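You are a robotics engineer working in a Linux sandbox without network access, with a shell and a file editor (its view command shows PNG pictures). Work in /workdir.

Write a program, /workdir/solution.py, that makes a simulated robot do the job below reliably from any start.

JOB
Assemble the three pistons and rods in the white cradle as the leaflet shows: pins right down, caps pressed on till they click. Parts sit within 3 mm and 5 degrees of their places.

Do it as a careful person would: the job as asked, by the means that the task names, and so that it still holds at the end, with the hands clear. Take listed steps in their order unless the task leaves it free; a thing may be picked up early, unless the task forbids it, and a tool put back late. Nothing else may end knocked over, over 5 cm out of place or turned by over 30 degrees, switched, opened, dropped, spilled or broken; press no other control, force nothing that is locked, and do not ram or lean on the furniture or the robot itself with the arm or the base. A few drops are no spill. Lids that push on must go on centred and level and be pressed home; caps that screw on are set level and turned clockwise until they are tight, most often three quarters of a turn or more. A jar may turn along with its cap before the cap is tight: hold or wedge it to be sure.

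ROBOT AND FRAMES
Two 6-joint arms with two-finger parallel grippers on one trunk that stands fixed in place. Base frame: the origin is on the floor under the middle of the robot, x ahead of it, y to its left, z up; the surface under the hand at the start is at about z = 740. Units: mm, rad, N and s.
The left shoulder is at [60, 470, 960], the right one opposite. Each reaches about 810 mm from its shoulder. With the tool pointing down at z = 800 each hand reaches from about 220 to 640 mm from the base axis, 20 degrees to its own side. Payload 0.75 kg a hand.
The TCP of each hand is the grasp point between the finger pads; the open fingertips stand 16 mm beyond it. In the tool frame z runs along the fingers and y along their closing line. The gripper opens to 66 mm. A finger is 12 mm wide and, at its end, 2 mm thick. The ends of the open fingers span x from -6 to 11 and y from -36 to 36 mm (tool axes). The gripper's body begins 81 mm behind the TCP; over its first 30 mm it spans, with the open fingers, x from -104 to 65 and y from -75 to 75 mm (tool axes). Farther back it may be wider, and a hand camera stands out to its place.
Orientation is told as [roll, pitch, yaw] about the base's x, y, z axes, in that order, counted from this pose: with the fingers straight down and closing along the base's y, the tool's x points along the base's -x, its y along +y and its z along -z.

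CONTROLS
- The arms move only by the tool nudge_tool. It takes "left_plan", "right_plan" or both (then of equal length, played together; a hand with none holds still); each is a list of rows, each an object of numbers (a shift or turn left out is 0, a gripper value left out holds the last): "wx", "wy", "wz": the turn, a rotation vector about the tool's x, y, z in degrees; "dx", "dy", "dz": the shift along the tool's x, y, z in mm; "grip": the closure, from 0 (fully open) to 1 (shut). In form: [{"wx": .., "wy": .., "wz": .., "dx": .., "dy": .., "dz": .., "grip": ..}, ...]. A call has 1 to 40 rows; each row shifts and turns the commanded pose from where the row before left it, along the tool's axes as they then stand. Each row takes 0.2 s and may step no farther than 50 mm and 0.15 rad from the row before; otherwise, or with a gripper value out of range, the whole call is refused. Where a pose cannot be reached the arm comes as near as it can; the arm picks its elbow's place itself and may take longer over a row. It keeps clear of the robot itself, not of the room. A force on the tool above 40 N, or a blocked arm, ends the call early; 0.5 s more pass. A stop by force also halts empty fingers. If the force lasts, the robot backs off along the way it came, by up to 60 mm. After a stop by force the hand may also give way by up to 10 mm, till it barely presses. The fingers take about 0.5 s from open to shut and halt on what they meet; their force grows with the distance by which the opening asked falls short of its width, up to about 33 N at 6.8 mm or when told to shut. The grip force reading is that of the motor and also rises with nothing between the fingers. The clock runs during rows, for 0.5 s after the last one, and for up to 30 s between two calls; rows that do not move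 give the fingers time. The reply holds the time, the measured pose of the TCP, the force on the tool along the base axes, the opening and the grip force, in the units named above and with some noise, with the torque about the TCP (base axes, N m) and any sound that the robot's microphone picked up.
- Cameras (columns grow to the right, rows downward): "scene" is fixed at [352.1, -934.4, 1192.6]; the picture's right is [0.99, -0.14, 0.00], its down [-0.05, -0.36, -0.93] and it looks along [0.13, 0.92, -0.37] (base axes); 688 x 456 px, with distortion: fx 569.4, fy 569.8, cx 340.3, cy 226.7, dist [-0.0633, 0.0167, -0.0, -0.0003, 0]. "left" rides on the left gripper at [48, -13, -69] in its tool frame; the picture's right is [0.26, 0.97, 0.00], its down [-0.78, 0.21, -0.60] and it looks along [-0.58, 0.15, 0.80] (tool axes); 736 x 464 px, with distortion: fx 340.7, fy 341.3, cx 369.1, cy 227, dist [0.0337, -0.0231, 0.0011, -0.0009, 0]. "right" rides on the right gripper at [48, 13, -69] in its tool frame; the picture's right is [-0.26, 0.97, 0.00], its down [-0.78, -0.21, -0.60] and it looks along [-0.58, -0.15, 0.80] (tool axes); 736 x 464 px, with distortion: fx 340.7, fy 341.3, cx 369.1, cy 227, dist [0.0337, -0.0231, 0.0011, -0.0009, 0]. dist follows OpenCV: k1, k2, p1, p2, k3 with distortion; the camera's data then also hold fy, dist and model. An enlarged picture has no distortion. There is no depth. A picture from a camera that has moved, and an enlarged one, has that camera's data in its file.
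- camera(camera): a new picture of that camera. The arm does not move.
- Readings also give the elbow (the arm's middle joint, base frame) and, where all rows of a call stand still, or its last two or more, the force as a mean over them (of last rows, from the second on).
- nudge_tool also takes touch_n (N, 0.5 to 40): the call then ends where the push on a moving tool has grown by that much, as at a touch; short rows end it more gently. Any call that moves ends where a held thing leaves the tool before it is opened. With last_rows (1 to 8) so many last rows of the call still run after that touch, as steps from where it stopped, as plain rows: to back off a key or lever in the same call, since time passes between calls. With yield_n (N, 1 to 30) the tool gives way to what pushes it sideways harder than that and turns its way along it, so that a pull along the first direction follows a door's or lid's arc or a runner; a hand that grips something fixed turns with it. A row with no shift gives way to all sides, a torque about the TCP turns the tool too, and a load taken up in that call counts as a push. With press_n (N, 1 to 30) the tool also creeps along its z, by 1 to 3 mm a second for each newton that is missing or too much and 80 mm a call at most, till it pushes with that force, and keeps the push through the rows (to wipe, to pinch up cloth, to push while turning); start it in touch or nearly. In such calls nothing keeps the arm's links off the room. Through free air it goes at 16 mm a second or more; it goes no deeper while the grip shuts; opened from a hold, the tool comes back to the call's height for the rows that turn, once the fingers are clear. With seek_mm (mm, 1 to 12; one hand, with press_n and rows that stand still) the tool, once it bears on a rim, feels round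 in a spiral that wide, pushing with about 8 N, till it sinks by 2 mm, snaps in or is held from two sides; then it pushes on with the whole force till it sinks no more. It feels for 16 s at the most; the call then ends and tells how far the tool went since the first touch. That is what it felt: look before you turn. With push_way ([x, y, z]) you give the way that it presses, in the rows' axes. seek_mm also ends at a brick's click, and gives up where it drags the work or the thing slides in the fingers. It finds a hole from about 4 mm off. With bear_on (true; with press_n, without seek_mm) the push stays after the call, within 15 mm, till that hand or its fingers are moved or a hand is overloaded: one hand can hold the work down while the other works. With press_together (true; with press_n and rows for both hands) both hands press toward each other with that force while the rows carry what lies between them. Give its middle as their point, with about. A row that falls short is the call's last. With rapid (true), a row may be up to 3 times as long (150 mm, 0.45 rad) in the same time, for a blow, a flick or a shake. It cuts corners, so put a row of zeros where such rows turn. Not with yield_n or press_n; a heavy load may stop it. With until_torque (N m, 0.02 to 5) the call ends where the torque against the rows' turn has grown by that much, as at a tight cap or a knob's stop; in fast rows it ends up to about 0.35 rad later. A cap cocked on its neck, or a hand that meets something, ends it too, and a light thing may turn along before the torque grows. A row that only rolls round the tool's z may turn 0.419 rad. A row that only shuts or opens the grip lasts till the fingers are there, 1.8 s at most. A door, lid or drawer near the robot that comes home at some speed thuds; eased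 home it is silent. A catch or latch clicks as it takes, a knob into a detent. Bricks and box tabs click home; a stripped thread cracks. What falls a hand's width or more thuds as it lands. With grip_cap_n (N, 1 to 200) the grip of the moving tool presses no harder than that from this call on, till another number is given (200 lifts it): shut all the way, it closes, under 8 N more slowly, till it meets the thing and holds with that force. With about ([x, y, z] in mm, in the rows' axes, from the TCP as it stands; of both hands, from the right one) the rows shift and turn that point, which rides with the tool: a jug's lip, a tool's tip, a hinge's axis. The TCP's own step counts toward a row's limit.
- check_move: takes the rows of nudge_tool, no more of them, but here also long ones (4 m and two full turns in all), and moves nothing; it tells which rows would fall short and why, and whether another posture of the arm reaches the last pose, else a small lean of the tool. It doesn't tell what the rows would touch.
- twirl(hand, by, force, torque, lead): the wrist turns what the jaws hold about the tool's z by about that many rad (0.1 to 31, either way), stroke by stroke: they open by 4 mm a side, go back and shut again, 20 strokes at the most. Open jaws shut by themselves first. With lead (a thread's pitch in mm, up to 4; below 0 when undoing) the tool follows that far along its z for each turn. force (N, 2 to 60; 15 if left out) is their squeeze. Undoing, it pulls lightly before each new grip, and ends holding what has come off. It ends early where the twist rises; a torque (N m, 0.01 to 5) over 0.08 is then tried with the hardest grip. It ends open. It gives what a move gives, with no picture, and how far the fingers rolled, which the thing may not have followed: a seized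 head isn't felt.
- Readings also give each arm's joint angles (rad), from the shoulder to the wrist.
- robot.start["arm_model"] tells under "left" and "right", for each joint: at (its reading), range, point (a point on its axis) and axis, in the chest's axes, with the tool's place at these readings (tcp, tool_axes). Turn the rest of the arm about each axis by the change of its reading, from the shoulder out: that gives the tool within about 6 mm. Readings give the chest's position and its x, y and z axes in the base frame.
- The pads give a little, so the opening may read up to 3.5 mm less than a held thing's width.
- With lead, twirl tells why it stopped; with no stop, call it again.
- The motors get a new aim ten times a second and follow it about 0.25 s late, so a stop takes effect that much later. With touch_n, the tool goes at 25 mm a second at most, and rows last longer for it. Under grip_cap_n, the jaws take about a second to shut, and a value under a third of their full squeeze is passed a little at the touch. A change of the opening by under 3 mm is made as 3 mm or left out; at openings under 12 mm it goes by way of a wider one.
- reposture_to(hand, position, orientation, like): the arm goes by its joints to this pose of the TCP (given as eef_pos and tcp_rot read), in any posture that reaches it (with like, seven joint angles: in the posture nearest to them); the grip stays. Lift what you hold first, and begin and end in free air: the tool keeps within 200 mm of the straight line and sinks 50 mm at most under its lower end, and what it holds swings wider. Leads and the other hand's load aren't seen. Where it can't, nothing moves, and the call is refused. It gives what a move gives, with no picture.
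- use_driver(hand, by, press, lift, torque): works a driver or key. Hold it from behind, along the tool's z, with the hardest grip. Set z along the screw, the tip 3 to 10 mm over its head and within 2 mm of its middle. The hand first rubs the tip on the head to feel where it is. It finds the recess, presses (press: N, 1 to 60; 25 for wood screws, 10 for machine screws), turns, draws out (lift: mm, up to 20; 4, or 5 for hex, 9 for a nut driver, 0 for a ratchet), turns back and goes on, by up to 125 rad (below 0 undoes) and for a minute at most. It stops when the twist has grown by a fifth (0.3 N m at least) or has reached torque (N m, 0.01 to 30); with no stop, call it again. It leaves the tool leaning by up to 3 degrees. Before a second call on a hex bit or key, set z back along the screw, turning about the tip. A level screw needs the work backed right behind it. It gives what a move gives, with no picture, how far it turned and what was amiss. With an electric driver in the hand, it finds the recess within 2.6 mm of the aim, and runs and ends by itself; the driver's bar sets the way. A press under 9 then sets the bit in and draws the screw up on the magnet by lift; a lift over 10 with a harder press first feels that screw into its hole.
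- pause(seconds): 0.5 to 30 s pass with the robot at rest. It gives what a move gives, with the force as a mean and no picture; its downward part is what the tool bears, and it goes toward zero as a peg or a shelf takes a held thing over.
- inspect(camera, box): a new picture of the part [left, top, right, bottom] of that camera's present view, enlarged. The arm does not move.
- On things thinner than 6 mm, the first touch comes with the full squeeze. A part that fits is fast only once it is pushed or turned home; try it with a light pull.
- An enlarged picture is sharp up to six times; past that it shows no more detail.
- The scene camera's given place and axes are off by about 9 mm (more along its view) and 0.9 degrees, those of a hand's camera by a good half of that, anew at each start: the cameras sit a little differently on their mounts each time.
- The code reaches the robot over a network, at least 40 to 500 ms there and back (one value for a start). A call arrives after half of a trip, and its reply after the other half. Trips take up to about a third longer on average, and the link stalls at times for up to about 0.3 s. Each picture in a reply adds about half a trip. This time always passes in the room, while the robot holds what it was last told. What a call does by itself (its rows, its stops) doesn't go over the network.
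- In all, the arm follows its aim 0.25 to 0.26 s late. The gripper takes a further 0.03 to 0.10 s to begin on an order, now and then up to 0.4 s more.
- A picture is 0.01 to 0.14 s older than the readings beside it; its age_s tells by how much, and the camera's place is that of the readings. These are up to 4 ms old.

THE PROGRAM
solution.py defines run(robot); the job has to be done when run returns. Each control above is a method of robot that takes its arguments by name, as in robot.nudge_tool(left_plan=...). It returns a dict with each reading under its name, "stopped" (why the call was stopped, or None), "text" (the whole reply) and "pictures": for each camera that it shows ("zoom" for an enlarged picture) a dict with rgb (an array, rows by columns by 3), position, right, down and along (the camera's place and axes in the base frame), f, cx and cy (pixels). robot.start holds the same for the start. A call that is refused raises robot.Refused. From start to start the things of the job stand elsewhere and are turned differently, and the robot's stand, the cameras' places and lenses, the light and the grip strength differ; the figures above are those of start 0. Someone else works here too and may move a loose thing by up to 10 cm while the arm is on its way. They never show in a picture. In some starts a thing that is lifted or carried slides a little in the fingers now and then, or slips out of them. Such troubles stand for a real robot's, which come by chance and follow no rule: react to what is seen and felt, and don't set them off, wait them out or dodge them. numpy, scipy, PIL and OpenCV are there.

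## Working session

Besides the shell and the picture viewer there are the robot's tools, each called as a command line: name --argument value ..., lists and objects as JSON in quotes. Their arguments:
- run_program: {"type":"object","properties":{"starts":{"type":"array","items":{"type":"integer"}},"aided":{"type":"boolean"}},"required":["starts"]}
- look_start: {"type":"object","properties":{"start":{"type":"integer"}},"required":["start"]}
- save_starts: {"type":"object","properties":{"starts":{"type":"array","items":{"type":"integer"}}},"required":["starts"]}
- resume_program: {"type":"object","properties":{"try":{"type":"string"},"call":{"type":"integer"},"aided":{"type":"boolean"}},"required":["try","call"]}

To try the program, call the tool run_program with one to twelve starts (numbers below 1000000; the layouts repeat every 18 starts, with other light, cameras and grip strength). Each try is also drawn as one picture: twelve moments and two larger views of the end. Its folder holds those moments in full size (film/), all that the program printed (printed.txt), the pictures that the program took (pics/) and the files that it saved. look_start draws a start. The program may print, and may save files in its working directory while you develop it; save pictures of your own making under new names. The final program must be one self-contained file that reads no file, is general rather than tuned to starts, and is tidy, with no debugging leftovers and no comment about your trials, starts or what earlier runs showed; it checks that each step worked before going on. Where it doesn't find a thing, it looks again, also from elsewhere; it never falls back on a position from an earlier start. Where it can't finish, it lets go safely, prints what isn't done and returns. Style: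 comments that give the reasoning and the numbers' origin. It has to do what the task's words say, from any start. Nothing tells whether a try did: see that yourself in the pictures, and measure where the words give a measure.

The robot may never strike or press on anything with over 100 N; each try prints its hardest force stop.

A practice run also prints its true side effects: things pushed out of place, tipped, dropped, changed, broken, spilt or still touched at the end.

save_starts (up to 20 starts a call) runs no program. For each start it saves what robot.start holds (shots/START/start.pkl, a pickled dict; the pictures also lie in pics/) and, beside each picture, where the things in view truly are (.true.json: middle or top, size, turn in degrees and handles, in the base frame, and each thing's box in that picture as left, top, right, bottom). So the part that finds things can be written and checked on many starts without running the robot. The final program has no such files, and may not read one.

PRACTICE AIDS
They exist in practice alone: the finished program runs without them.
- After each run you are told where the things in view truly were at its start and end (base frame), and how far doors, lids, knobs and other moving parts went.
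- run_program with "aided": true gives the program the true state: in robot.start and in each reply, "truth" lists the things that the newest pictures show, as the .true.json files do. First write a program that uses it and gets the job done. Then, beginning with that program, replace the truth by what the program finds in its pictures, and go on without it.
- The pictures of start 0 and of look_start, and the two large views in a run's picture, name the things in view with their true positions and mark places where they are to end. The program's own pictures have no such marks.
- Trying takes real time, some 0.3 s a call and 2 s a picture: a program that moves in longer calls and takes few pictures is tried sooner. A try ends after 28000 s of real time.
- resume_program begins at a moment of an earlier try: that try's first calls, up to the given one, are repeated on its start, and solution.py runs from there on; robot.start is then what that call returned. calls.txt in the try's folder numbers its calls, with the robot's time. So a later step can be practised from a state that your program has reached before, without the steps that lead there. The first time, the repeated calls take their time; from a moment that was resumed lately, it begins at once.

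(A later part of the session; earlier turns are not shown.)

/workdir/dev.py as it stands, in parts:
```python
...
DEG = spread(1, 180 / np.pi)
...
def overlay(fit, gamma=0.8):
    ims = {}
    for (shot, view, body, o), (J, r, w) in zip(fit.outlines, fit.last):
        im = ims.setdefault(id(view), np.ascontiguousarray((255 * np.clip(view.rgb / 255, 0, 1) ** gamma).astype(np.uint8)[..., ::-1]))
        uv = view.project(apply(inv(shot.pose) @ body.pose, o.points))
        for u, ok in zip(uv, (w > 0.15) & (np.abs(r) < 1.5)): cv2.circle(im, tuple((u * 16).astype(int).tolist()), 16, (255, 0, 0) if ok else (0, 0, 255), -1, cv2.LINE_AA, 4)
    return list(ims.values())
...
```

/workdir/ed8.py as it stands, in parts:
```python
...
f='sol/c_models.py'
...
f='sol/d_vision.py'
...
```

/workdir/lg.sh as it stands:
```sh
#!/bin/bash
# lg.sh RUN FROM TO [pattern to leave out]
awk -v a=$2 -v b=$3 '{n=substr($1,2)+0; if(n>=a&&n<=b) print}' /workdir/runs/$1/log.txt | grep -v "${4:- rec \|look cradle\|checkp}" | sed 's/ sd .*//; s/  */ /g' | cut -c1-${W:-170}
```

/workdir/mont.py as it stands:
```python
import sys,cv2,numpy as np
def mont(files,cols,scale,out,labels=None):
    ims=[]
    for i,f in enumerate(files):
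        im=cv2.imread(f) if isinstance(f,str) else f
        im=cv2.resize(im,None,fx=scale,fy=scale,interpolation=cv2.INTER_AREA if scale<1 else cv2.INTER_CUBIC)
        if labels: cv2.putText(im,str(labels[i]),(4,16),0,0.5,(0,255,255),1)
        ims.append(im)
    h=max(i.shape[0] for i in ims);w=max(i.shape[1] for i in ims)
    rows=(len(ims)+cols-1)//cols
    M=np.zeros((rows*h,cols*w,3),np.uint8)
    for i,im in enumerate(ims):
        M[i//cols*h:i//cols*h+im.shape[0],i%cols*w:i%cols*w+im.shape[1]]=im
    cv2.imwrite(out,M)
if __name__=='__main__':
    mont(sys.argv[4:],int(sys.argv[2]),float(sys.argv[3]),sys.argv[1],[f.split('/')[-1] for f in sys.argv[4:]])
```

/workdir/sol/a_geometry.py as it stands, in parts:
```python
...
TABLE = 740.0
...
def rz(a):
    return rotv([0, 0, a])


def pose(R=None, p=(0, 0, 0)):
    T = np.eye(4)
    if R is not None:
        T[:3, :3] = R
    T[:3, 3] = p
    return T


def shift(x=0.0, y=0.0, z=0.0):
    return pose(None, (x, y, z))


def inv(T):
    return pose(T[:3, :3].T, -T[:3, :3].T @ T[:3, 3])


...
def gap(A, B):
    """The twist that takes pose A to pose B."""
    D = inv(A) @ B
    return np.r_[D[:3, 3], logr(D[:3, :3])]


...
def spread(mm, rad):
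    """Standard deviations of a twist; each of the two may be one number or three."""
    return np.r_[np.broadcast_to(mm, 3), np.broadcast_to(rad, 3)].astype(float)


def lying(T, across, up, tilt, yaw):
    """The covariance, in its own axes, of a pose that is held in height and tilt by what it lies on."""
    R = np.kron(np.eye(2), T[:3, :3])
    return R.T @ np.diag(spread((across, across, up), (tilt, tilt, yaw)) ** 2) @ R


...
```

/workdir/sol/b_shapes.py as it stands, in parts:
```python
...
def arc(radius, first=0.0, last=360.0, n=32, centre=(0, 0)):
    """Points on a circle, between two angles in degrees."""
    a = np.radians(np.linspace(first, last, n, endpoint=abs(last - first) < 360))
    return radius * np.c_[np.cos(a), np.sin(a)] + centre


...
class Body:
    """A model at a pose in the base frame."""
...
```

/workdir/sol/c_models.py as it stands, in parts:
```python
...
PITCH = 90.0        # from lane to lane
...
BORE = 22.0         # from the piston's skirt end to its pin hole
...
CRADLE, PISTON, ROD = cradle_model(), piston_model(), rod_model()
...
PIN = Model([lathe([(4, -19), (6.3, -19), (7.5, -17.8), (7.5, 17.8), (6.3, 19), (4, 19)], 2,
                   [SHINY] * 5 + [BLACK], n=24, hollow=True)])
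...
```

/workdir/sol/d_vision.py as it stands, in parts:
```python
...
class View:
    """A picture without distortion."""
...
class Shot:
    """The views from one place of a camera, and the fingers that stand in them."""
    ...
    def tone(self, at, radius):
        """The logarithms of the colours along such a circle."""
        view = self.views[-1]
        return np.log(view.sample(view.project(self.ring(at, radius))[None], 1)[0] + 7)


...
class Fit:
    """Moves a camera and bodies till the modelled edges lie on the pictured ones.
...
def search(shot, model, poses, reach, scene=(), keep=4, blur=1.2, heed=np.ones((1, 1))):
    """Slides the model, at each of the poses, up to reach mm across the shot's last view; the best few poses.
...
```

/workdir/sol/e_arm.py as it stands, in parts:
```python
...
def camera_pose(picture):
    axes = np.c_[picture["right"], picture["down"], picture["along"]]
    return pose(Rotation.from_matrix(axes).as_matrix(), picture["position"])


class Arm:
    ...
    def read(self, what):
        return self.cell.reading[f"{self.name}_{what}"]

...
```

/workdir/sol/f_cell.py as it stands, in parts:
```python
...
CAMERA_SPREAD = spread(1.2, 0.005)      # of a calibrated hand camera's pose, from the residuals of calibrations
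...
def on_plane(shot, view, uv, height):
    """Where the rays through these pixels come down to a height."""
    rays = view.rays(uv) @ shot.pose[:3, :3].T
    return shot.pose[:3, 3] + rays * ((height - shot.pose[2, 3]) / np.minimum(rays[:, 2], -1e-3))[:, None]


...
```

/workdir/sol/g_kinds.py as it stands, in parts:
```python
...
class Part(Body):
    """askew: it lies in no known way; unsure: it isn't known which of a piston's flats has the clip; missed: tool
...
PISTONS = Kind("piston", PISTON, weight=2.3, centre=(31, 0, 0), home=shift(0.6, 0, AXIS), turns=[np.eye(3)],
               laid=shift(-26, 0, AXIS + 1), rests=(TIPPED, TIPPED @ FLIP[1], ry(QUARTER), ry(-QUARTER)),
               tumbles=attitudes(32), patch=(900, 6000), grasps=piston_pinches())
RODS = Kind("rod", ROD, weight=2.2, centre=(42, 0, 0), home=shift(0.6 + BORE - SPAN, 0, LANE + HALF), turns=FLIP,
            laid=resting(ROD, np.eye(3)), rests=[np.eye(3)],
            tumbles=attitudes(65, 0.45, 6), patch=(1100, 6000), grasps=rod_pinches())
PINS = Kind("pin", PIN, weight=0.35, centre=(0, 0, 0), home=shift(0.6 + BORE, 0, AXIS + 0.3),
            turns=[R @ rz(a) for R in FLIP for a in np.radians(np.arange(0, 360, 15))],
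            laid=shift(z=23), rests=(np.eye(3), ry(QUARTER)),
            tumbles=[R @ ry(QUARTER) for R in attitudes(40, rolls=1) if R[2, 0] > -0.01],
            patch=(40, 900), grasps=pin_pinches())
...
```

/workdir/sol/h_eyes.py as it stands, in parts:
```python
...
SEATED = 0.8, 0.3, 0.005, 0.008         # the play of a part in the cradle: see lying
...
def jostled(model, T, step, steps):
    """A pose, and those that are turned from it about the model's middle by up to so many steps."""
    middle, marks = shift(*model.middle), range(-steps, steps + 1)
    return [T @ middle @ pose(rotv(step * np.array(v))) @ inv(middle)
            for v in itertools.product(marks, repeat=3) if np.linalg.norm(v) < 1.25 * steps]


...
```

```bash
cd /workdir && cat sol/f_cell.py | sed -n 1,234p; grep -h "bore" runs/0[45]*/log.txt | awk '{printf "%.2f %s %s %s %s %s\n",$3,$4,$5,$6,$7,$8}' | sort -n | head -20; grep -h "bore" runs/0[45]*/log.txt | wc -l
```

```text
# -------------------------------------------------------------------------------------------------------- the workplace

CAMERA_SPREAD = spread(1.2, 0.005)      # of a calibrated hand camera's pose, from the residuals of calibrations


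def green_patch(shot):
    """Where on the table the largest patch of green lies, which is the cradle's plate; None if there is none."""
    view = shot.views[0]
    mask = (likeness(view.blurred(1), GREEN) > 0.5).astype(np.uint8)
    mask = cv2.morphologyEx(mask, cv2.MORPH_OPEN, np.ones((3, 3)))
    v, u = np.nonzero(mask)
    if len(u) < 300:
        return None
    P = on_plane(shot, view, np.c_[u, v], TABLE + 7)
    # The leaflet's drawings are green too, but seem to lie farther off than any place that an arm can reach.
    P = P[P[:, 0] < 720]
    return (np.percentile(P, 3, axis=0) + np.percentile(P, 97, axis=0)) / 2 if len(P) > 300 else None


def on_plane(shot, view, uv, height):
    """Where the rays through these pixels come down to a height."""
    rays = view.rays(uv) @ shot.pose[:3, :3].T
    return shot.pose[:3, 3] + rays * ((height - shot.pose[2, 3]) / np.minimum(rays[:, 2], -1e-3))[:, None]


class Cell:
    """The robot and what is known of the things round it."""

    def __init__(self, robot):
        self.robot, self.reading, self.heard = robot, robot.start, ""
        self.cradle = self.leaflet = None
        self.racks, self.parts = [], []
        self.falls = []     # places where something may have been hit by a falling part
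        self.arms = [Arm(self, name) for name in SIDE]

    def call(self, control, **arguments):
        try:
            reply = getattr(self.robot, control)(**arguments)
        except self.robot.Refused as refusal:
            raise Trouble(f"{control} was refused: {refusal}")
        if "left_eef_pos" in reply:
            self.reading = reply
        self.heard += "".join(line for line in reply["text"].splitlines() if line.startswith("heard"))
        return reply

    def other(self, arm):
        return self.arms[1 - self.arms.index(arm)]

    def nearer(self, place):
        return self.arms[int(place[1] < 0)]

    def things(self, but=None):
        return [b for b in (self.cradle, self.leaflet, TRUNK, *self.racks, *self.parts) if b and b is not but]

    def scene(self, arm):
        """What may show in a hand's pictures and is modelled well enough to say what it hides."""
        return [self.cradle, *self.parts, *self.racks, self.other(arm).body()]

    def place_cradle(self, T):
        self.cradle = self.cradle or Body(CRADLE, T)
        self.cradle.pose = T
        self.leaflet = Body(LEAFLET, T @ LEAFLET_PLACE)

    # ---------------------------------------------------------------------------------------------------- keeping clear

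    def clearance(self, poses, points, bodies, most=25.0):
        """The least distance to the table and to some bodies, up to most, of points at a pose or at each of many."""
        P = points @ np.swapaxes(poses[..., :3, :3], -1, -2) + poses[..., None, :3, 3]
        least, lo, hi = np.minimum(most, P[..., 2] - TABLE), P.reshape(-1, 3).min(0), P.reshape(-1, 3).max(0)
        for body in bodies:
            skin = apply(body.pose, body.model.skin)
            first, last = skin.min(0) - most - 3, skin.max(0) + most + 3
            if (first < hi).all() and (last > lo).all():
                near = P[..., 2] < last[2]
                for axis in (0, 1):
                    near &= (P[..., axis] > first[axis]) & (P[..., axis] < last[axis])
                least[near] = np.minimum(least[near], body.distance(P[near], most))
        return least.min(-1)

    def swept(self, arm, path, bodies):
        """The clearance of hand and load at each joint vector of a path."""
        points = arm.hand()[1].skin
        if arm.load:
            points = np.r_[points, apply(arm.hold, arm.load.model.skin)]
        return self.clearance(np.array([forward(arm.side, q) for q in path]), points, bodies)

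    def routes(self, arm, goal):
        """Ways to a pose: up, across and down again, from the lowest to the highest."""
        for height in (0, 70, 100, 130, 170, 220):
            A, B = (shift(z=max(0, TABLE + height - T[2, 3])) @ T for T in (arm.tool, goal))
            if min(arm.ease(A), arm.ease(B)) < min(0.15, arm.ease(arm.tool), arm.ease(goal)) - 0.01:
                continue
            qa, qb = backward(arm.side, A), backward(arm.side, B)
            across = np.linspace(qa, qb, int(np.abs(qb - qa).max() / 0.03) + 2)
            yield arm.line(arm.tool, A) + list(across[1:]) + arm.line(B, goal)

    def cross(self, arm, goal):
        """Takes a hand to a pose by the lowest way that keeps 18 mm clear, which is twice what the tool strays."""
        things, ways = self.things(but=arm.load), []
        for path in self.routes(arm, goal):
            room = self.swept(arm, path, things)
            # Near both ends the way only has to lead away from whatever is close there.
            rise = 2.0 * np.arange(len(path))
            lack = (np.minimum(18, np.minimum(room[0] + rise, room[-1] + rise[::-1]) - 2) - room).max()
            if room.min() > min(room[0], room[-1], 8) - 2:
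                ways.append((lack + 0.5 * len(ways), path))
            if lack <= 0:
                break
        if not ways:
            raise Trouble(f"no free way for the {arm.name} hand")
        arm.follow(min(ways, key=lambda w: w[0])[1], 25 if arm.load else 36)

    def park(self, arm):
        """Hand up and out to its own side."""
        goal = pose(lean(-0.3 * arm.side, 0), (340, 400 * arm.side, 960))
        if np.linalg.norm(arm.tool[:3, 3] - goal[:3, 3]) > 30:
            self.cross(arm, goal)

    def travel(self, arm, goal):
        """Only one arm works at a time, so that the two can't meet."""
        self.park(self.other(arm))
        self.cross(arm, goal)

    def face(self, arm, target, turn=0.0, tilt=0.15, away=260):
        """Turns a hand's camera on a place, from as near to the wanted stand as the arm reaches with ease."""
        way, azimuth = rz(arm.bearing(target))[:, 0], arm.bearing(target) - turn * arm.side
        things = self.things(but=arm.load)
        changes = itertools.product(range(0, 200, 15), (0, -0.1, 0.1, -0.2, 0.2, 0.35), (0, 30, 60))
        for back, more, up in sorted(changes, key=lambda c: c[0] + 250 * abs(c[1]) + c[2]):
            goal = shift(*(0, 0, up) - back * way) @ arm.sight(target, azimuth, tilt + more, away)
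            if arm.ease(goal) > 0.3 and self.swept(arm, [backward(arm.side, goal)], things)[0] > 20:
                return self.travel(arm, goal)
        raise Trouble(f"the {arm.name} camera has no view of a place")

    # ------------------------------------------------------------------------------------------------------ calibration

    def fit_mount(self, arm, shot):
        """The camera's true place on the hand, from the fingers in its picture, and the inverse of its covariance.

        It is off by about 5 mm and half a degree; the search goes to more than twice that.
        """
        fingers = Body(Model(finger_solids(arm.opening)[::2]), np.eye(4))
        camera, fits = Shot(arm.mount, shot.views, (PIN, shift(z=-100))), []
        guesses = [shift(*by) for by in itertools.product(range(-12, 13, 4), repeat=3)]
        for T in search(camera, fingers.model, guesses, 2, keep=8):
            camera.pose = inv(T) @ arm.mount
            for reach in (3.0, 1.5):
                fit = Fit(camera, {camera: spread(5, 0.004)}, [fingers], [fingers], reach)
            fits.append((fit.share[fingers], camera.pose, fit.doubt[camera]))
        share, arm.mount, doubt = max(fits, key=lambda f: f[0])
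        NOTE('mount', share, arm.mount[:3, 3])
        # The fingers' model is true at their ends, but may be turned about these by half a degree.
        about = adjoint(inv(arm.mount) @ shift(*TIP)) * spread(0.3, 0.01)
        return arm.mount, np.linalg.inv(doubt + about @ about.T)

    def find_cradle(self, arm):
        """The first sight of the cradle, while the camera's pose is still off by degrees."""
        for y, z in ((20, 960), (120, 1000), (-100, 1000)):
            self.travel(arm, pose(lean(-0.2 * arm.side, 0.1), (400, y * arm.side, z)))
            shot = arm.shoot()
            patch = green_patch(shot)
            if patch is None:
                continue
            guesses = [pose(rz(yaw), (*patch[:2], TABLE)) @ shift(50) for yaw in np.arange(-0.4, 0.41, 0.04)]
            fits = []
            for T in search(shot, CRADLE, guesses, 70):
                body = Body(CRADLE, T)
                fits.append((Fit(shot, {body: spread(30, 0.1)}, [], [body], 8.0).share[body], body.pose))
            share, T = max(fits, key=lambda f: f[0], default=(0, None))
            if share > 0.5:
                return shot, T
        raise Trouble("the cradle is not to be seen")

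    def calibrate(self):
        """Finds each arm's joint offsets and camera mount, and the cradle, from views of the cradle."""
        sights, mounts = [], {}
        for arm in self.arms:
            arm.take_up()
        for arm in self.arms:
            shot, seen = self.find_cradle(arm)
            if self.cradle is None:
                self.place_cradle(pose(rz(heading(seen)), (*seen[:2, 3], TABLE)))
            mounts[arm] = self.fit_mount(arm, shot)
            shot.pose = self.cradle.pose @ inv(seen) @ shot.pose
            # Azimuth beside the bearing, tilt, distance and point of aim: the postures of the work, and some more.
            views = [None, (0, 0.1, 240, -90, 0), (0.1, 0.6, 200, -30, 45), (-0.7, 0.7, 190, -20, 60),
                     (-0.7, 0.3, 170, -70, 80), (0, 0.75, 180, 0, 10), (0.6, 0.4, 220, -80, 30),
                     (0, 0.35, 160, -120, 0), (-0.5, 0.9, 230, 0, 90), (-0.3, 0.1, 250, -100, 110)]
            for view in views:
                if view:
                    turn, tilt, away, x, y = view
                    self.face(arm, apply(self.cradle.pose, (x, y * arm.side, LANE)), turn, tilt, away)
                    shot = arm.shoot()
                shot.pose = self.cradle.pose @ inv(search(shot, CRADLE, [self.cradle.pose], 15)[0]) @ shot.pose
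                fit = Fit(shot, {shot: spread(20, 0.05)}, [self.cradle], [self.cradle], 5.0)
                if fit.share[self.cradle] > 0.45:
                    sights.append((arm, arm.read_joints(), inv(self.cradle.pose) @ shot.pose,
                                   np.linalg.inv(fit.doubt[shot] + np.diag(spread(0.3, 0.0015) ** 2))))
                    self.solve(sights, mounts)
            if sum(s[0] is arm for s in sights) < 5:
                raise Trouble(f"the {arm.name} arm could not be calibrated")

    def solve(self, sights, mounts):
        """Least squares over all sights so far: for the cradle, which stands level, and each arm's offsets and mount.

        The tool is 2 to 6 degrees from where it is read, most of which falls to the three joints of the wrist.
        """
        def add(columns, J, info, error):
            H[np.ix_(columns, columns)] += J.T @ info @ J
            b[columns] -= J.T @ info @ error

        level = pose(rz(heading(self.cradle.pose)), (*self.cradle.pose[:2, 3], TABLE))
        on_table = np.diag(spread((50, 50, 1), (1e-4, 1e-4, 0.1)) ** -2)
        for _ in range(4):
            H, b = np.zeros((30, 30)), np.zeros(30)
            add(np.r_[:6], np.eye(6), on_table, gap(level, self.cradle.pose))
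            for arm, first in zip(self.arms, (6, 18)):
                add(np.r_[first:first + 6], np.eye(6), np.diag(spread(0.025, 0.06) ** -2), arm.offset)
                mount, info = mounts.get(arm, (arm.mount, np.eye(6)))
                add(np.r_[first + 6:first + 12], np.eye(6), info, gap(mount, arm.mount))
                for _, q, seen, info in (s for s in sights if s[0] is arm):
                    camera = forward(arm.side, q + arm.offset) @ arm.mount
                    J = np.kron(np.eye(2), camera[:3, :3].T) @ jacobian(arm.side, q + arm.offset, camera[:3, 3])
                    error = gap(self.cradle.pose @ seen, camera)
                    # A sight that disagrees with the rest counts for less.
                    doubted = info / (1 + error @ info @ error / 30 * (len(sights) > 4))
                    add(np.r_[:6, first:first + 12], np.c_[-adjoint(inv(seen)), J, np.eye(6)], doubted, error)
            x = np.linalg.solve(H, b)
            self.place_cradle(self.cradle.pose @ twist(x[:6]))
            for arm, first in zip(self.arms, (6, 18)):
                arm.offset = arm.offset + x[first:first + 6]
                arm.mount = arm.mount @ twist(x[first + 6:first + 12])


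1.06 [-0.25 0.43 -0.5 ] 
1.07 [0.25 0.43 0. ] 
1.09 [-0.25 -0.43 0. ] 
1.09 [0. 0. 1.]  
1.13 [ 0.5 -0. 0.5] 
1.14 [-0.25 0.43 1. ] 
1.14 [-0.5 0. 1. ] 
1.15 [0.5 0. 0. ] 
1.16 [ 0.5 0. -0.5] 
1.18 [0. 0. 0.]  
1.21 [ 0.5 -0. 0. ]
1.21 [-0.25 -0.43 0.5 ] 
1.21 [-0.5 -0. 0.5]  
1.22 [ 0.5 0. -0.5] 
1.22 [ 0.5 0. -1. ]
1.22 [-0.5 0. 1. ] 
1.23 [-0.25 0.43 0.5 ] 
1.23 [-0.5 -0. 0.5]  
1.23 [-0.5 0. -0.5]  
1.23 [0. 0. 0.]  
133
```

```bash
cd /workdir && grep -H "bore" runs/0*/log.txt | tr -d '[]' | awk '$NF>3' | head -20; cat > t52.py <<'E'
import sys,json; sys.path.insert(0,'.')
exec(''.join(open(f).read() for f in sorted(__import__('glob').glob('sol/[a-y]_*.py')))+open('dev.py').read())
def pic(run,n):
    d=json.load(open(f'runs/{run}/pics/{n:03d}_zoom.json')); d['rgb']=cv2.imread(f'runs/{run}/pics/{n:03d}_zoom.png')[...,::-1]; return d
def setup(run,ns,mid,yaw,lane):
    ps=[pic(run,n) for n in ns]
    C=pose(rz(np.radians(yaw)),(*mid,TABLE))@shift(-26.4,-lane*PITCH); cradle=Body(CRADLE,C)
    parts=[Part(k,C@shift(y=l*PITCH)@k.home) for l in (lane,*({-1,0,1}-{lane})) for k in (PISTONS,RODS)]
    piston=parts[0]; nof=(PIN,shift(z=-100))
    shot=Shot(camera_pose(ps[0]),[View(p) for p in ps[:2]],nof); best=[]
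    P0=shot.pose
    for T in search(Shot(P0,shot.views[:1],nof),PISTON,jostled(PISTON,piston.pose,0.06,1),30,keep=6):
        shot.pose=piston.pose@inv(T)@P0
        for r in (5,2): fit=Fit(shot,{shot:spread(15,0.08)},[cradle]+parts[::2],[cradle]+parts,r)
        best.append((fit.share[piston]+fit.share[cradle],shot.pose))
    shot.pose=max(best,key=lambda b:b[0])[1]
    fit=Fit(shot,{shot:CAMERA_SPREAD,piston:lying(piston.pose,*SEATED)},[cradle],[cradle]+parts,2.5)
    return Shot(shot.pose,[View(ps[2])],nof),cradle,parts,fit
if __name__=='__main__':
  ims=[]
  for ns in ((722,723,724),(726,727,728)):
    shot,cradle,parts,fit=setup('059_start175',ns,(642,-23),1,0); piston=parts[0]
    print(fit.share[piston],fit.share[cradle])
    top=piston.pose@shift(BORE,0,19.3)
    for plays in ([(0,0),*arc(0.5,n=6)],list(itertools.product(np.arange(-3,3.1,0.5),repeat=2))):
        places=[top@shift(*p,z) for z in np.arange(-3,32,0.5) for p in plays]
        c=np.array([np.percentile((shot.tone(T,5)-shot.tone(T,3)).mean(1),20) for T in places])
        print(c.max(),gap(top,places[c.argmax()])[:3]); T=places[c.argmax()]
    print((shot.tone(T,5)).mean(1),shot.tone(T,3).mean(1))
    for z in np.arange(4,33,3):
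        pin=Part(PINS,top@shift(z=z-19)); f=Fit(shot,{pin:spread((0.6,0.6,3),0.04)},[],[cradle,pin]+parts,2.5)
        print(z,round(f.share[pin],2),round(f.shown[pin]),gap(top@shift(z=-19),pin.pose)*DEG)
        if z==28: ims+=overlay(f)
  cv2.imwrite('/tmp/m.png',np.hstack(ims))
E
python3 t52.py
```

```text
runs/042_start26/log.txt:826 bore 1.3904107  0.5  0.  24. 
runs/054_start152/log.txt:594 bore 1.6761018  0.5  0.  25. 
0.7068731496257837 0.7343207037253746
0.27041698 [-0.25  0.43 25.  ]
1.7283139 [-0.5  2.  24. ]
[3.96 3.88 3.89 3.89 3.9  3.88 3.93 3.86 3.9  3.88 3.86 3.89 3.84 3.85 3.86 3.82 3.8  3.84 3.84 3.83 3.76 3.83 3.86 3.96 3.91 3.93 3.96 3.94 3.93 3.89 3.93 3.96] [2.23 2.21 2.12 2.15 2.03 2.11 2.16 1.99 2.03 2.15 2.08 2.02 2.11 2.19 2.06 2.02 2.13 2.29 2.   2.2  2.   2.08 2.03 2.17 2.14 2.23 2.03 1.99 2.07 2.16 2.01 2.11]
4 0.49 94 [-0.   -0.04  3.26  0.01  0.03  0.01]
7 0.47 99 [ 0.01 -0.05  6.71  0.22 -0.07  0.01]
10 0.44 105 [ 0.03 -0.01 10.68 -0.17 -0.04 -0.02]
13 0.51 110 [ 0.06 -0.06 13.48  0.2   0.25 -0.01]
16 0.45 112 [-0.02  0.03 16.03 -0.14 -0.36  0.  ]
19 0.43 117 [-0.06  0.05 17.98 -0.35 -0.36  0.  ]
22 0.47 121 [ 0.03  0.   23.37 -0.39 -0.09 -0.  ]
25 0.39 124 [-0.    0.02 25.28 -0.43 -0.18 -0.01]
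28 0.37 126 [-0.08  0.02 26.08 -0.43 -0.61 -0.  ]
31 0.27 134 [ 0.07 -0.06 31.98 -0.22  0.08 -0.01]
0.7731197779521881 0.6267895716901702
0.2324793 [-0.25  0.43 26.5 ]
1.8483695 [-2.5  1.  26. ]
[3.92 4.   3.97 4.01 3.99 4.02 4.04 4.03 4.04 4.08 4.11 4.1  4.14 4.09 4.09 4.08 4.05 4.05 4.09 4.1  4.06 4.06 4.05 4.   4.02 3.94 3.96 3.88 3.92 3.94 3.95 3.97] [2.12 2.28 2.06 2.04 2.16 2.17 2.12 2.13 2.14 2.23 2.32 2.22 2.2  2.18 2.01 2.04 2.16 2.24 2.06 2.23 2.17 2.05 2.06 2.11 2.   2.08 2.14 1.99 1.98 2.01 2.1  2.11]
4 0.58 95 [-0.01 -0.03  3.12  0.05 -0.04 -0.04]
7 0.53 98 [ 0.04 -0.06  5.82  0.28  0.22  0.  ]
10 0.43 104 [ 0.03 -0.02 10.01 -0.05  0.09 -0.02]
13 0.47 107 [ 0.01 -0.01 12.55 -0.28 -0.2  -0.02]
16 0.39 113 [ 0.04 -0.02 16.4  -0.11 -0.11 -0.02]
19 0.4 118 [ 0.01  0.   18.93 -0.27 -0.17 -0.03]
22 0.38 122 [ 0.05  0.   23.24 -0.04  0.34  0.  ]
25 0.44 125 [ 0.01  0.01 25.54 -0.34 -0.52 -0.02]
28 0.41 125 [-0.03 -0.02 26.87 -0.24 -0.54  0.  ]
31 0.37 133 [ 0.    0.01 31.67 -0.32 -0.13 -0.02]
```

View /tmp/m.png

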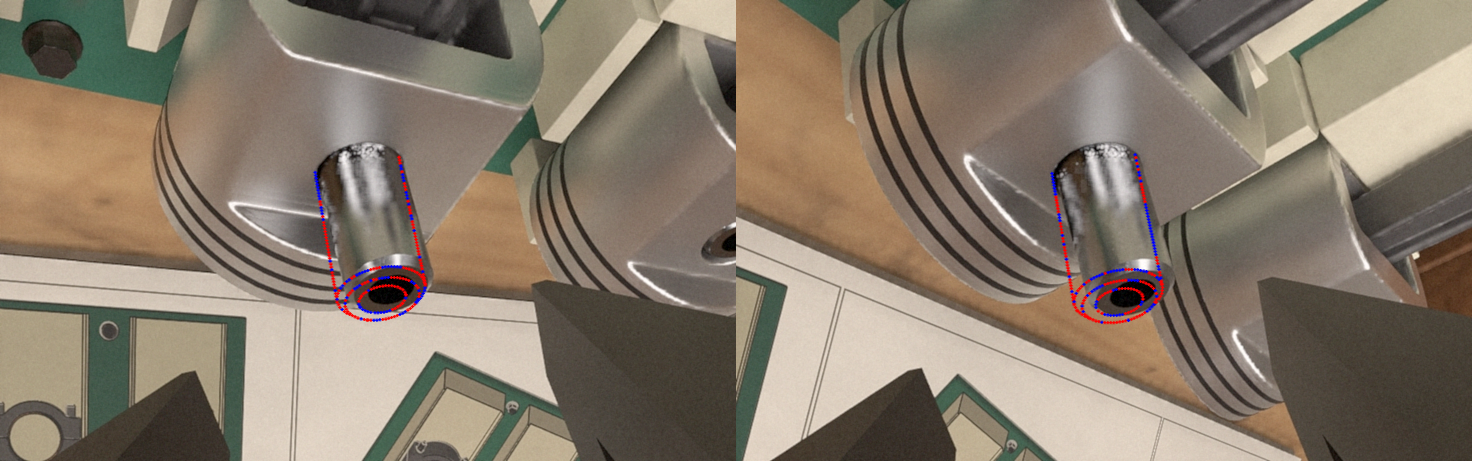

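```bash
cd /workdir && cat > picsof.py <<'E'
"""picsof.py RUN FROM TO: picture files of the inspect calls in that range"""
import sys,glob
run=sys.argv[1]; calls=[int(l.split()[0]) for l in open(f'runs/{run}/calls.txt') if 'inspect' in l]
fs=sorted(glob.glob(f'runs/{run}/pics/*_zoom.png'),key=lambda f:int(f.split('/')[-1].split('_')[0]))
print(' '.join(f for c,f in zip(calls,fs) if int(sys.argv[2])<=c<=int(sys.argv[3])))
E
sed -n 1195,1232p runs/059_start175/calls.txt | tr '\n' ';'; python3 mont.py /tmp/m.png 3 0.6 $(python3 picsof.py 059_start175 1196 1232); ./lg.sh runs/054_start152 590 630 | cut -c1-170 | head -50
```

```text
1195 2638.5 s inspect;1196 2645.2 s nudge_tool;1197 2645.4 s inspect;1198 2645.9 s inspect;1199 2653.5 s nudge_tool;1200 2653.8 s inspect;1201 2654.3 s inspect;1202 2661.0 s inspect;1203 2672.5 s nudge_tool;1204 2672.7 s inspect;1205 2675.7 s nudge_tool;1206 2676.7 s nudge_tool;1207 2677.6 s nudge_tool;1208 2678.6 s nudge_tool;1209 2679.6 s nudge_tool;1210 2680.5 s nudge_tool;1211 2681.4 s nudge_tool;1212 2682.4 s nudge_tool;1213 2683.4 s nudge_tool;1214 2684.3 s nudge_tool;1215 2685.4 s nudge_tool;1216 2686.3 s nudge_tool;1217 2687.3 s nudge_tool;1218 2688.3 s nudge_tool;1219 2689.2 s nudge_tool;1220 2690.2 s nudge_tool;1221 2691.2 s nudge_tool;1222 2692.2 s reposture_to;1223 2701.2 s nudge_tool;1224 2702.9 s nudge_tool;1225 2703.2 s inspect;1226 2705.0 s nudge_tool;1227 2706.9 s nudge_tool;1228 2707.8 s nudge_tool;1229 2708.8 s nudge_tool;1230 2709.7 s nudge_tool;1231 2710.7 s nudge_tool;1232 2711.7 s nudge_tool;awk: fatal: cannot open file `/workdir/runs/runs/054_start152/log.txt' for reading: No such file or directory
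```

View /tmp/m.png

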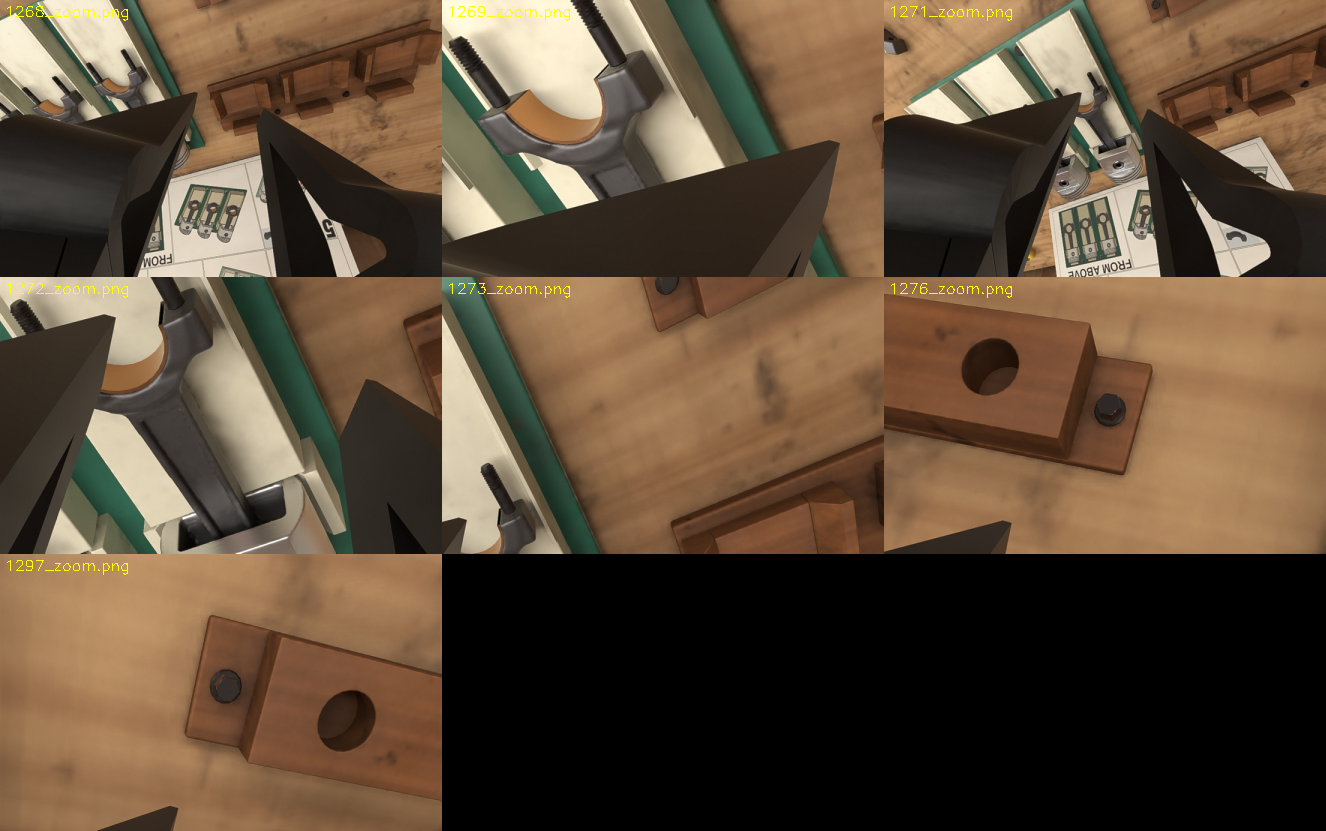

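```bash
cd /workdir && ./lg.sh 054_start152 590 630 | cut -c1-150 | head -40; cat > t53.py <<'E'
exec(open('t52.py').read().split("if __name__")[0])
nof=(PIN,shift(z=-100))
def bp(n,uv,h):
    p=pic('059_start175',n); s=Shot(camera_pose(p),[View(p)],nof); return on_plane(s,s.views[0],np.array(uv,float),h)
# 1297 at scale .6, origin (0,554); 1276 origin (884,277)
o=np.array([0,554]); k=1/0.6
top=bp(1297,(np.array([(346,721),(276,635),(247,759),(318,727),(375,713)])-o)*k,758); low=bp(1297,(np.array([(210,615),(185,736)])-o)*k,744); b=bp(1297,(np.array([(226,686)])-o)*k,747)
print(top-top[0],low-top[0],b-top[0],top[0])
o=np.array([884,277])
top=bp(1276,(np.array([(990,367),(1090,323),(1060,437),(961,372),(1019,362)])-o)*k,758); low=bp(1276,(np.array([(1152,365),(1123,472)])-o)*k,744); b=bp(1276,(np.array([(1110,408)])-o)*k,747)
print(top-top[0],low-top[0],b-top[0],top[0])
E
python3 t53.py; grep -n "def lathe" -A14 sol/b_shapes.py; grep -n "def paired" -A6 sol/b_shapes.py; grep -n "def moved" -A6 sol/b_shapes.py; grep -n "def slant" -A6 sol/e_arm.py
```

```text
[593] look piston share 0.64 shown 1640 [616.4 58.1 778.5] [ 0.1 -0.9 2.4] moved [ 0.41 -0.24 -0.04 0.02 0.09 0.07]
[593] look piston share 0.48 shown 1480 [618.8 59.5 793.9] [-13.1 20.1 -0.8] moved [ 3.09 1.15 15.31 -12.49 21.33 -0.68]
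[593] look piston share 0.66 shown 1638 [617.2 57.7 778.1] [ 0.1 -0.6 2.5] moved [ 1.2 -0.63 -0.47 0.03 0.39 0.19]
[593] look piston share 0.47 shown 1461 [618. 53.1 787.6] [-22.8 10.6 8.3] moved [ 1.96 -5.3 9.1 -23.21 10.28 8.16]
[593] look piston share 0.48 shown 1502 [617.2 56. 787.3] [ 1. 10. 4.3] moved [ 1.27 -2.32 8.81 0.75 11.03 1.87]
[593] look piston share 0.50 shown 1501 [615.8 56. 787. ] [10.1 10.5 5.5] moved [-0.15 -2.26 8.51 9.78 11.79 2.11]
[593] look piston share 0.43 shown 987 [618.7 49.8 795.6] [ 2.1 21.5 14.5] moved [ 2.68 -8.61 17.06 -0.12 22.64 11.6 ]
[594] bore 1.6761018 [ 0.5 0. 25. ]
[594] sits pin 1 [ 0.5 0. 25. 0. 0. 0. ]
[598] creep [ 1.49 1.78 -1.9 ] 0 [ 2.53 0.82 -0.8 ] 7 [-0.07 0.18 1.3 ] [ -8. -92. 132. 3. -76. 2.] F [-11.0, 7.4, 1.7]
[599] creep [ 1.11 1.5 -0. ] 0 [ 0.53 -1.16 -1.1 ] 2 [ 0.54 -1.09 0.99] [ -6. -88. 126. 3. -74. -2.] F [-14.1, 9.5, 0.9]
[600] creep [ 0. -0. -3.] 0 [ -0.39 -0.32 -27.72] 1 [-0.69 -0.94 -2.63] [ -6. -96. 152. 3. -90. -3.] F [-5.6, 3.2, 2.3]
[601] creep [-0. 0. -3.05] 0 [ -2.02 0.53 -28. ] 1 [-2.52 -1.18 -5.95] [ -6. -93. 155. 3. -85. -3.] F [0.4, -1.6, 3.2]
[602] creep [-2.97 -0. -3.12] 0 [ 2.13 -2.37 -13.47] 2 [-0.42 -1.15 5.45] [ -6. -100. 136. 2. -76. -1.] F [9.0, -6.1, 0.5]
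[603] creep [ 2.68 -0. -2.88] 0 [ 1.42 -1.95 -14.38] 0 [ 1.43 -1.22 1.66] [ -6. -80. 108. 4. -67. -4.] F [-13.3, 9.3, 0.6]
[604] creep [ 1.81 -0. -2.92] 0 [ -0.36 -0.3 -12.69] 1 [ 0.84 -0.9 0.43] [ -6. -92. 136. 4. -82. -4.] F [-14.2, 8.9, 1.5]
[605] creep [-0. -0. -3.02] 0 [-1.24 0.01 -9.53] 2 [-0.06 -1.16 0.57] [ -5. -92. 134. 2. -74. -1.] F [5.5, -4.3, 0.4]
[606] creep [-0. -0. -3.04] 0 [-0.45 -0.83 -5.72] 2 [ 1.07 -1.39 1.33] [ -5. -80. 108. 2. -61. -1.] F [6.2, -4.8, 0.7]
[607] creep [-0. -0. -2.98] 0 [-0.75 -0.63 -5.52] 2 [ 0.71 -1.39 -1.45] [ -5. -81. 120. 2. -72. -0.] F [-5.5, 2.9, 2.2]
[608] creep [-0. -0. -3.] 0 [-1.44 -0.09 -5.48] 2 [-0.16 -1.36 -4.4 ] [ -5. -74. 112. 2. -65. -1.] F [2.0, -0.9, 1.9]
[609] creep [-0. -0. -3.03] 0 [-1.66 0.1 -2.78] 2 [-0.45 -1.32 -4.74] [ -5. -75. 115. 2. -66. -1.] F [2.6, -2.2, 1.7]
[610] creep [-0. -0. -1.95] 0 [-1.89 0.31 -2.3 ] 2 [-0.76 -1.28 -6.2 ] [ -5. -72. 115. 2. -66. -1.] F [2.7, -2.3, 1.8]
[611] press 2 gone [-1.23 1.07 -0.13] F [-6.5, 5.2, 2.8] dq [ 0. -61. 83. -0. -41. 1.] 
[612] press 4 gone [-1.45 1.2 -0.15] F [-10.5, 6.6, 5.5] dq [ -0. -57. 90. 1. -43. 2.] 
[613] press 6 gone [-0.89 1.09 -0.42] F [8.4, -5.2, 8.9] dq [ 0. -49. 86. 1. -31. 4.] 
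[614] press 8 gone [-1.62 1.63 -0.35] F [3.7, -2.6, 7.2] dq [ -0. -40. 85. 3. -32. 3.] 
[615] TEXT ['left hand out of reach, approached as far as the arm can: row 1 (row 1: joint 2 at its end (1 is at the shoulder); short by 6.0 mm and 0.
[616] TROUBLE the left arm was stopped: out of reach
[618] sits pin 1 [ 0.5 0. 25. 0. 0. 0. ]
[618] plan rod 1 0.88 left x 42 z 2 lean150 roll 0 [-82.2 89.4 36.4] [0. 0. 0.]
[620] look rod share 0.75 shown 546 [533.2 55. 776.7] [179.8 0.1 2.5] moved [ 0.6 0.21 0.01 -0.11 0.02 0.5 ]
[623] creep [ 2.72 0. -0. ] 0 [ 7.75 -4.44 -3.88] -1 [0.35 0.17 0.68] [ -4. -6. -29. 0. 7. -7.] F [-11.8, 11.9, 1.6]
[624] creep [ 2.49 1.2 -0. ] 0 [ 4.29 -4.06 -4.21] -3 [ 0.16 -0.85 0.36] [ -3. -7. -26. -0. 6. -7.] F [-11.5, 10.3, 2.3]
[625] creep [ 2.29 -0. -2.7 ] 0 [ 2.87 -2.48 -1.81] -5 [ 0.33 -0.76 0.05] [ -3. -6. -27. 0. 4. -9.] F [-10.7, 11.8, 1.0]
[626] creep [ 2.72 0. -0. ] 0 [ 0.74 -0.48 -1.13] -6 [ 0.13 -0.9 0.74] [ -3. -7. -27. 0. 5. -11.] F [-11.9, 12.1, 1.4]
[627] creep [ 0. 0. -2.97] 0 [ 1.56 -1.43 -11.39] -6 [ 0.37 -0.97 0.5 ] [ -3. -9. -22. -1. -0. -7.] F [-11.5, 11.9, 2.5]
[628] creep [ 0. 0. -2.9] 0 [ 1.78 -1.23 -8.26] -6 [ 0.39 -0.67 0.73] [ -3. -11. -18. -4. -3. -5.] F [-11.9, 12.7, 1.5]
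[629] creep [ 1.41 0. -2.84] 0 [ 1.18 -0.41 -4.57] -4 [ 0.79 -0.53 1.59] [ -3. -9. -25. -3. 3. -6.] F [-11.7, 12.2, 2.3]
[630] creep [ 0.9 0.54 -2.9 ] 0 [ 0.89 -0.44 -2.35] -5 [ 1.51 -0.22 0.9 ] [ -4. -5. -30. -1. 2. -8.] F [-11.6, 11.1, 2.3]
[[  0.     0.     0.  ]
 [-14.81 -24.6    0.  ]
 [ 15.33 -22.71   0.  ]
 [  3.13  -6.78   0.  ]
 [ -3.66   6.83   0.  ]] [[-14.18 -39.1  -14.  ]
 [ 16.68 -38.25 -14.  ]] [[  0.73 -31.08 -11.  ]] [484.13 202.89 758.  ]
[[  0.     0.     0.  ]
 [ 15.39 -21.83   0.  ]
 [-13.62 -22.67   0.  ]
 [ -2.67   7.16   0.  ]
 [  2.62  -7.03   0.  ]] [[ 15.61 -36.7  -14.  ]
 [-13.78 -37.23 -14.  ]] [[  0.8  -29.81 -11.  ]] [472.7  195.08 758.  ]
63:def lathe(profile, axis, stuff, centre=(0, 0), n=32, hollow=False):
64-    """A profile of (radius, height) turned about an axis."""
65-    return loft([laid(arc(r, n=n, centre=centre), axis, h) for r, h in profile], stuff, hollow)
66-
67-
68-def moved(solids, by=(0, 0, 0), flip=(1, 1, 1)):
69-    return [(V * flip + by, F if np.prod(flip) > 0 else F[:, ::-1], stuff) for V, F, stuff in solids]
70-
71-
72-def paired(solids, axis=1):
73-    """The solids and their mirror images."""
74-    return solids + moved(solids, flip=1 - 2 * np.eye(3)[axis])
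75-
76-
77-class Model:
72:def paired(solids, axis=1):
73-    """The solids and their mirror images."""
74-    return solids + moved(solids, flip=1 - 2 * np.eye(3)[axis])
75-
76-
77-class Model:
78-    """A shape with what the pictures and the clearance checks need: triangles, edges, boxes and skin points."""
68:def moved(solids, by=(0, 0, 0), flip=(1, 1, 1)):
69-    return [(V * flip + by, F if np.prod(flip) > 0 else F[:, ::-1], stuff) for V, F, stuff in solids]
70-
71-
72-def paired(solids, axis=1):
73-    """The solids and their mirror images."""
74-    return solids + moved(solids, flip=1 - 2 * np.eye(3)[axis])
264:    def slant(self, at):
265-        """The angle between the camera's line of sight to a pose and that pose's z axis."""
266-        return np.arccos(abs(unit((inv(at) @ self.tool @ self.mount)[:3, 3])[2]))
267-
268-    def bearing(self, place):
269-        """The azimuth of a place from this arm's shoulder."""
270-        way = np.asarray(place) - shoulder(self.side)
```

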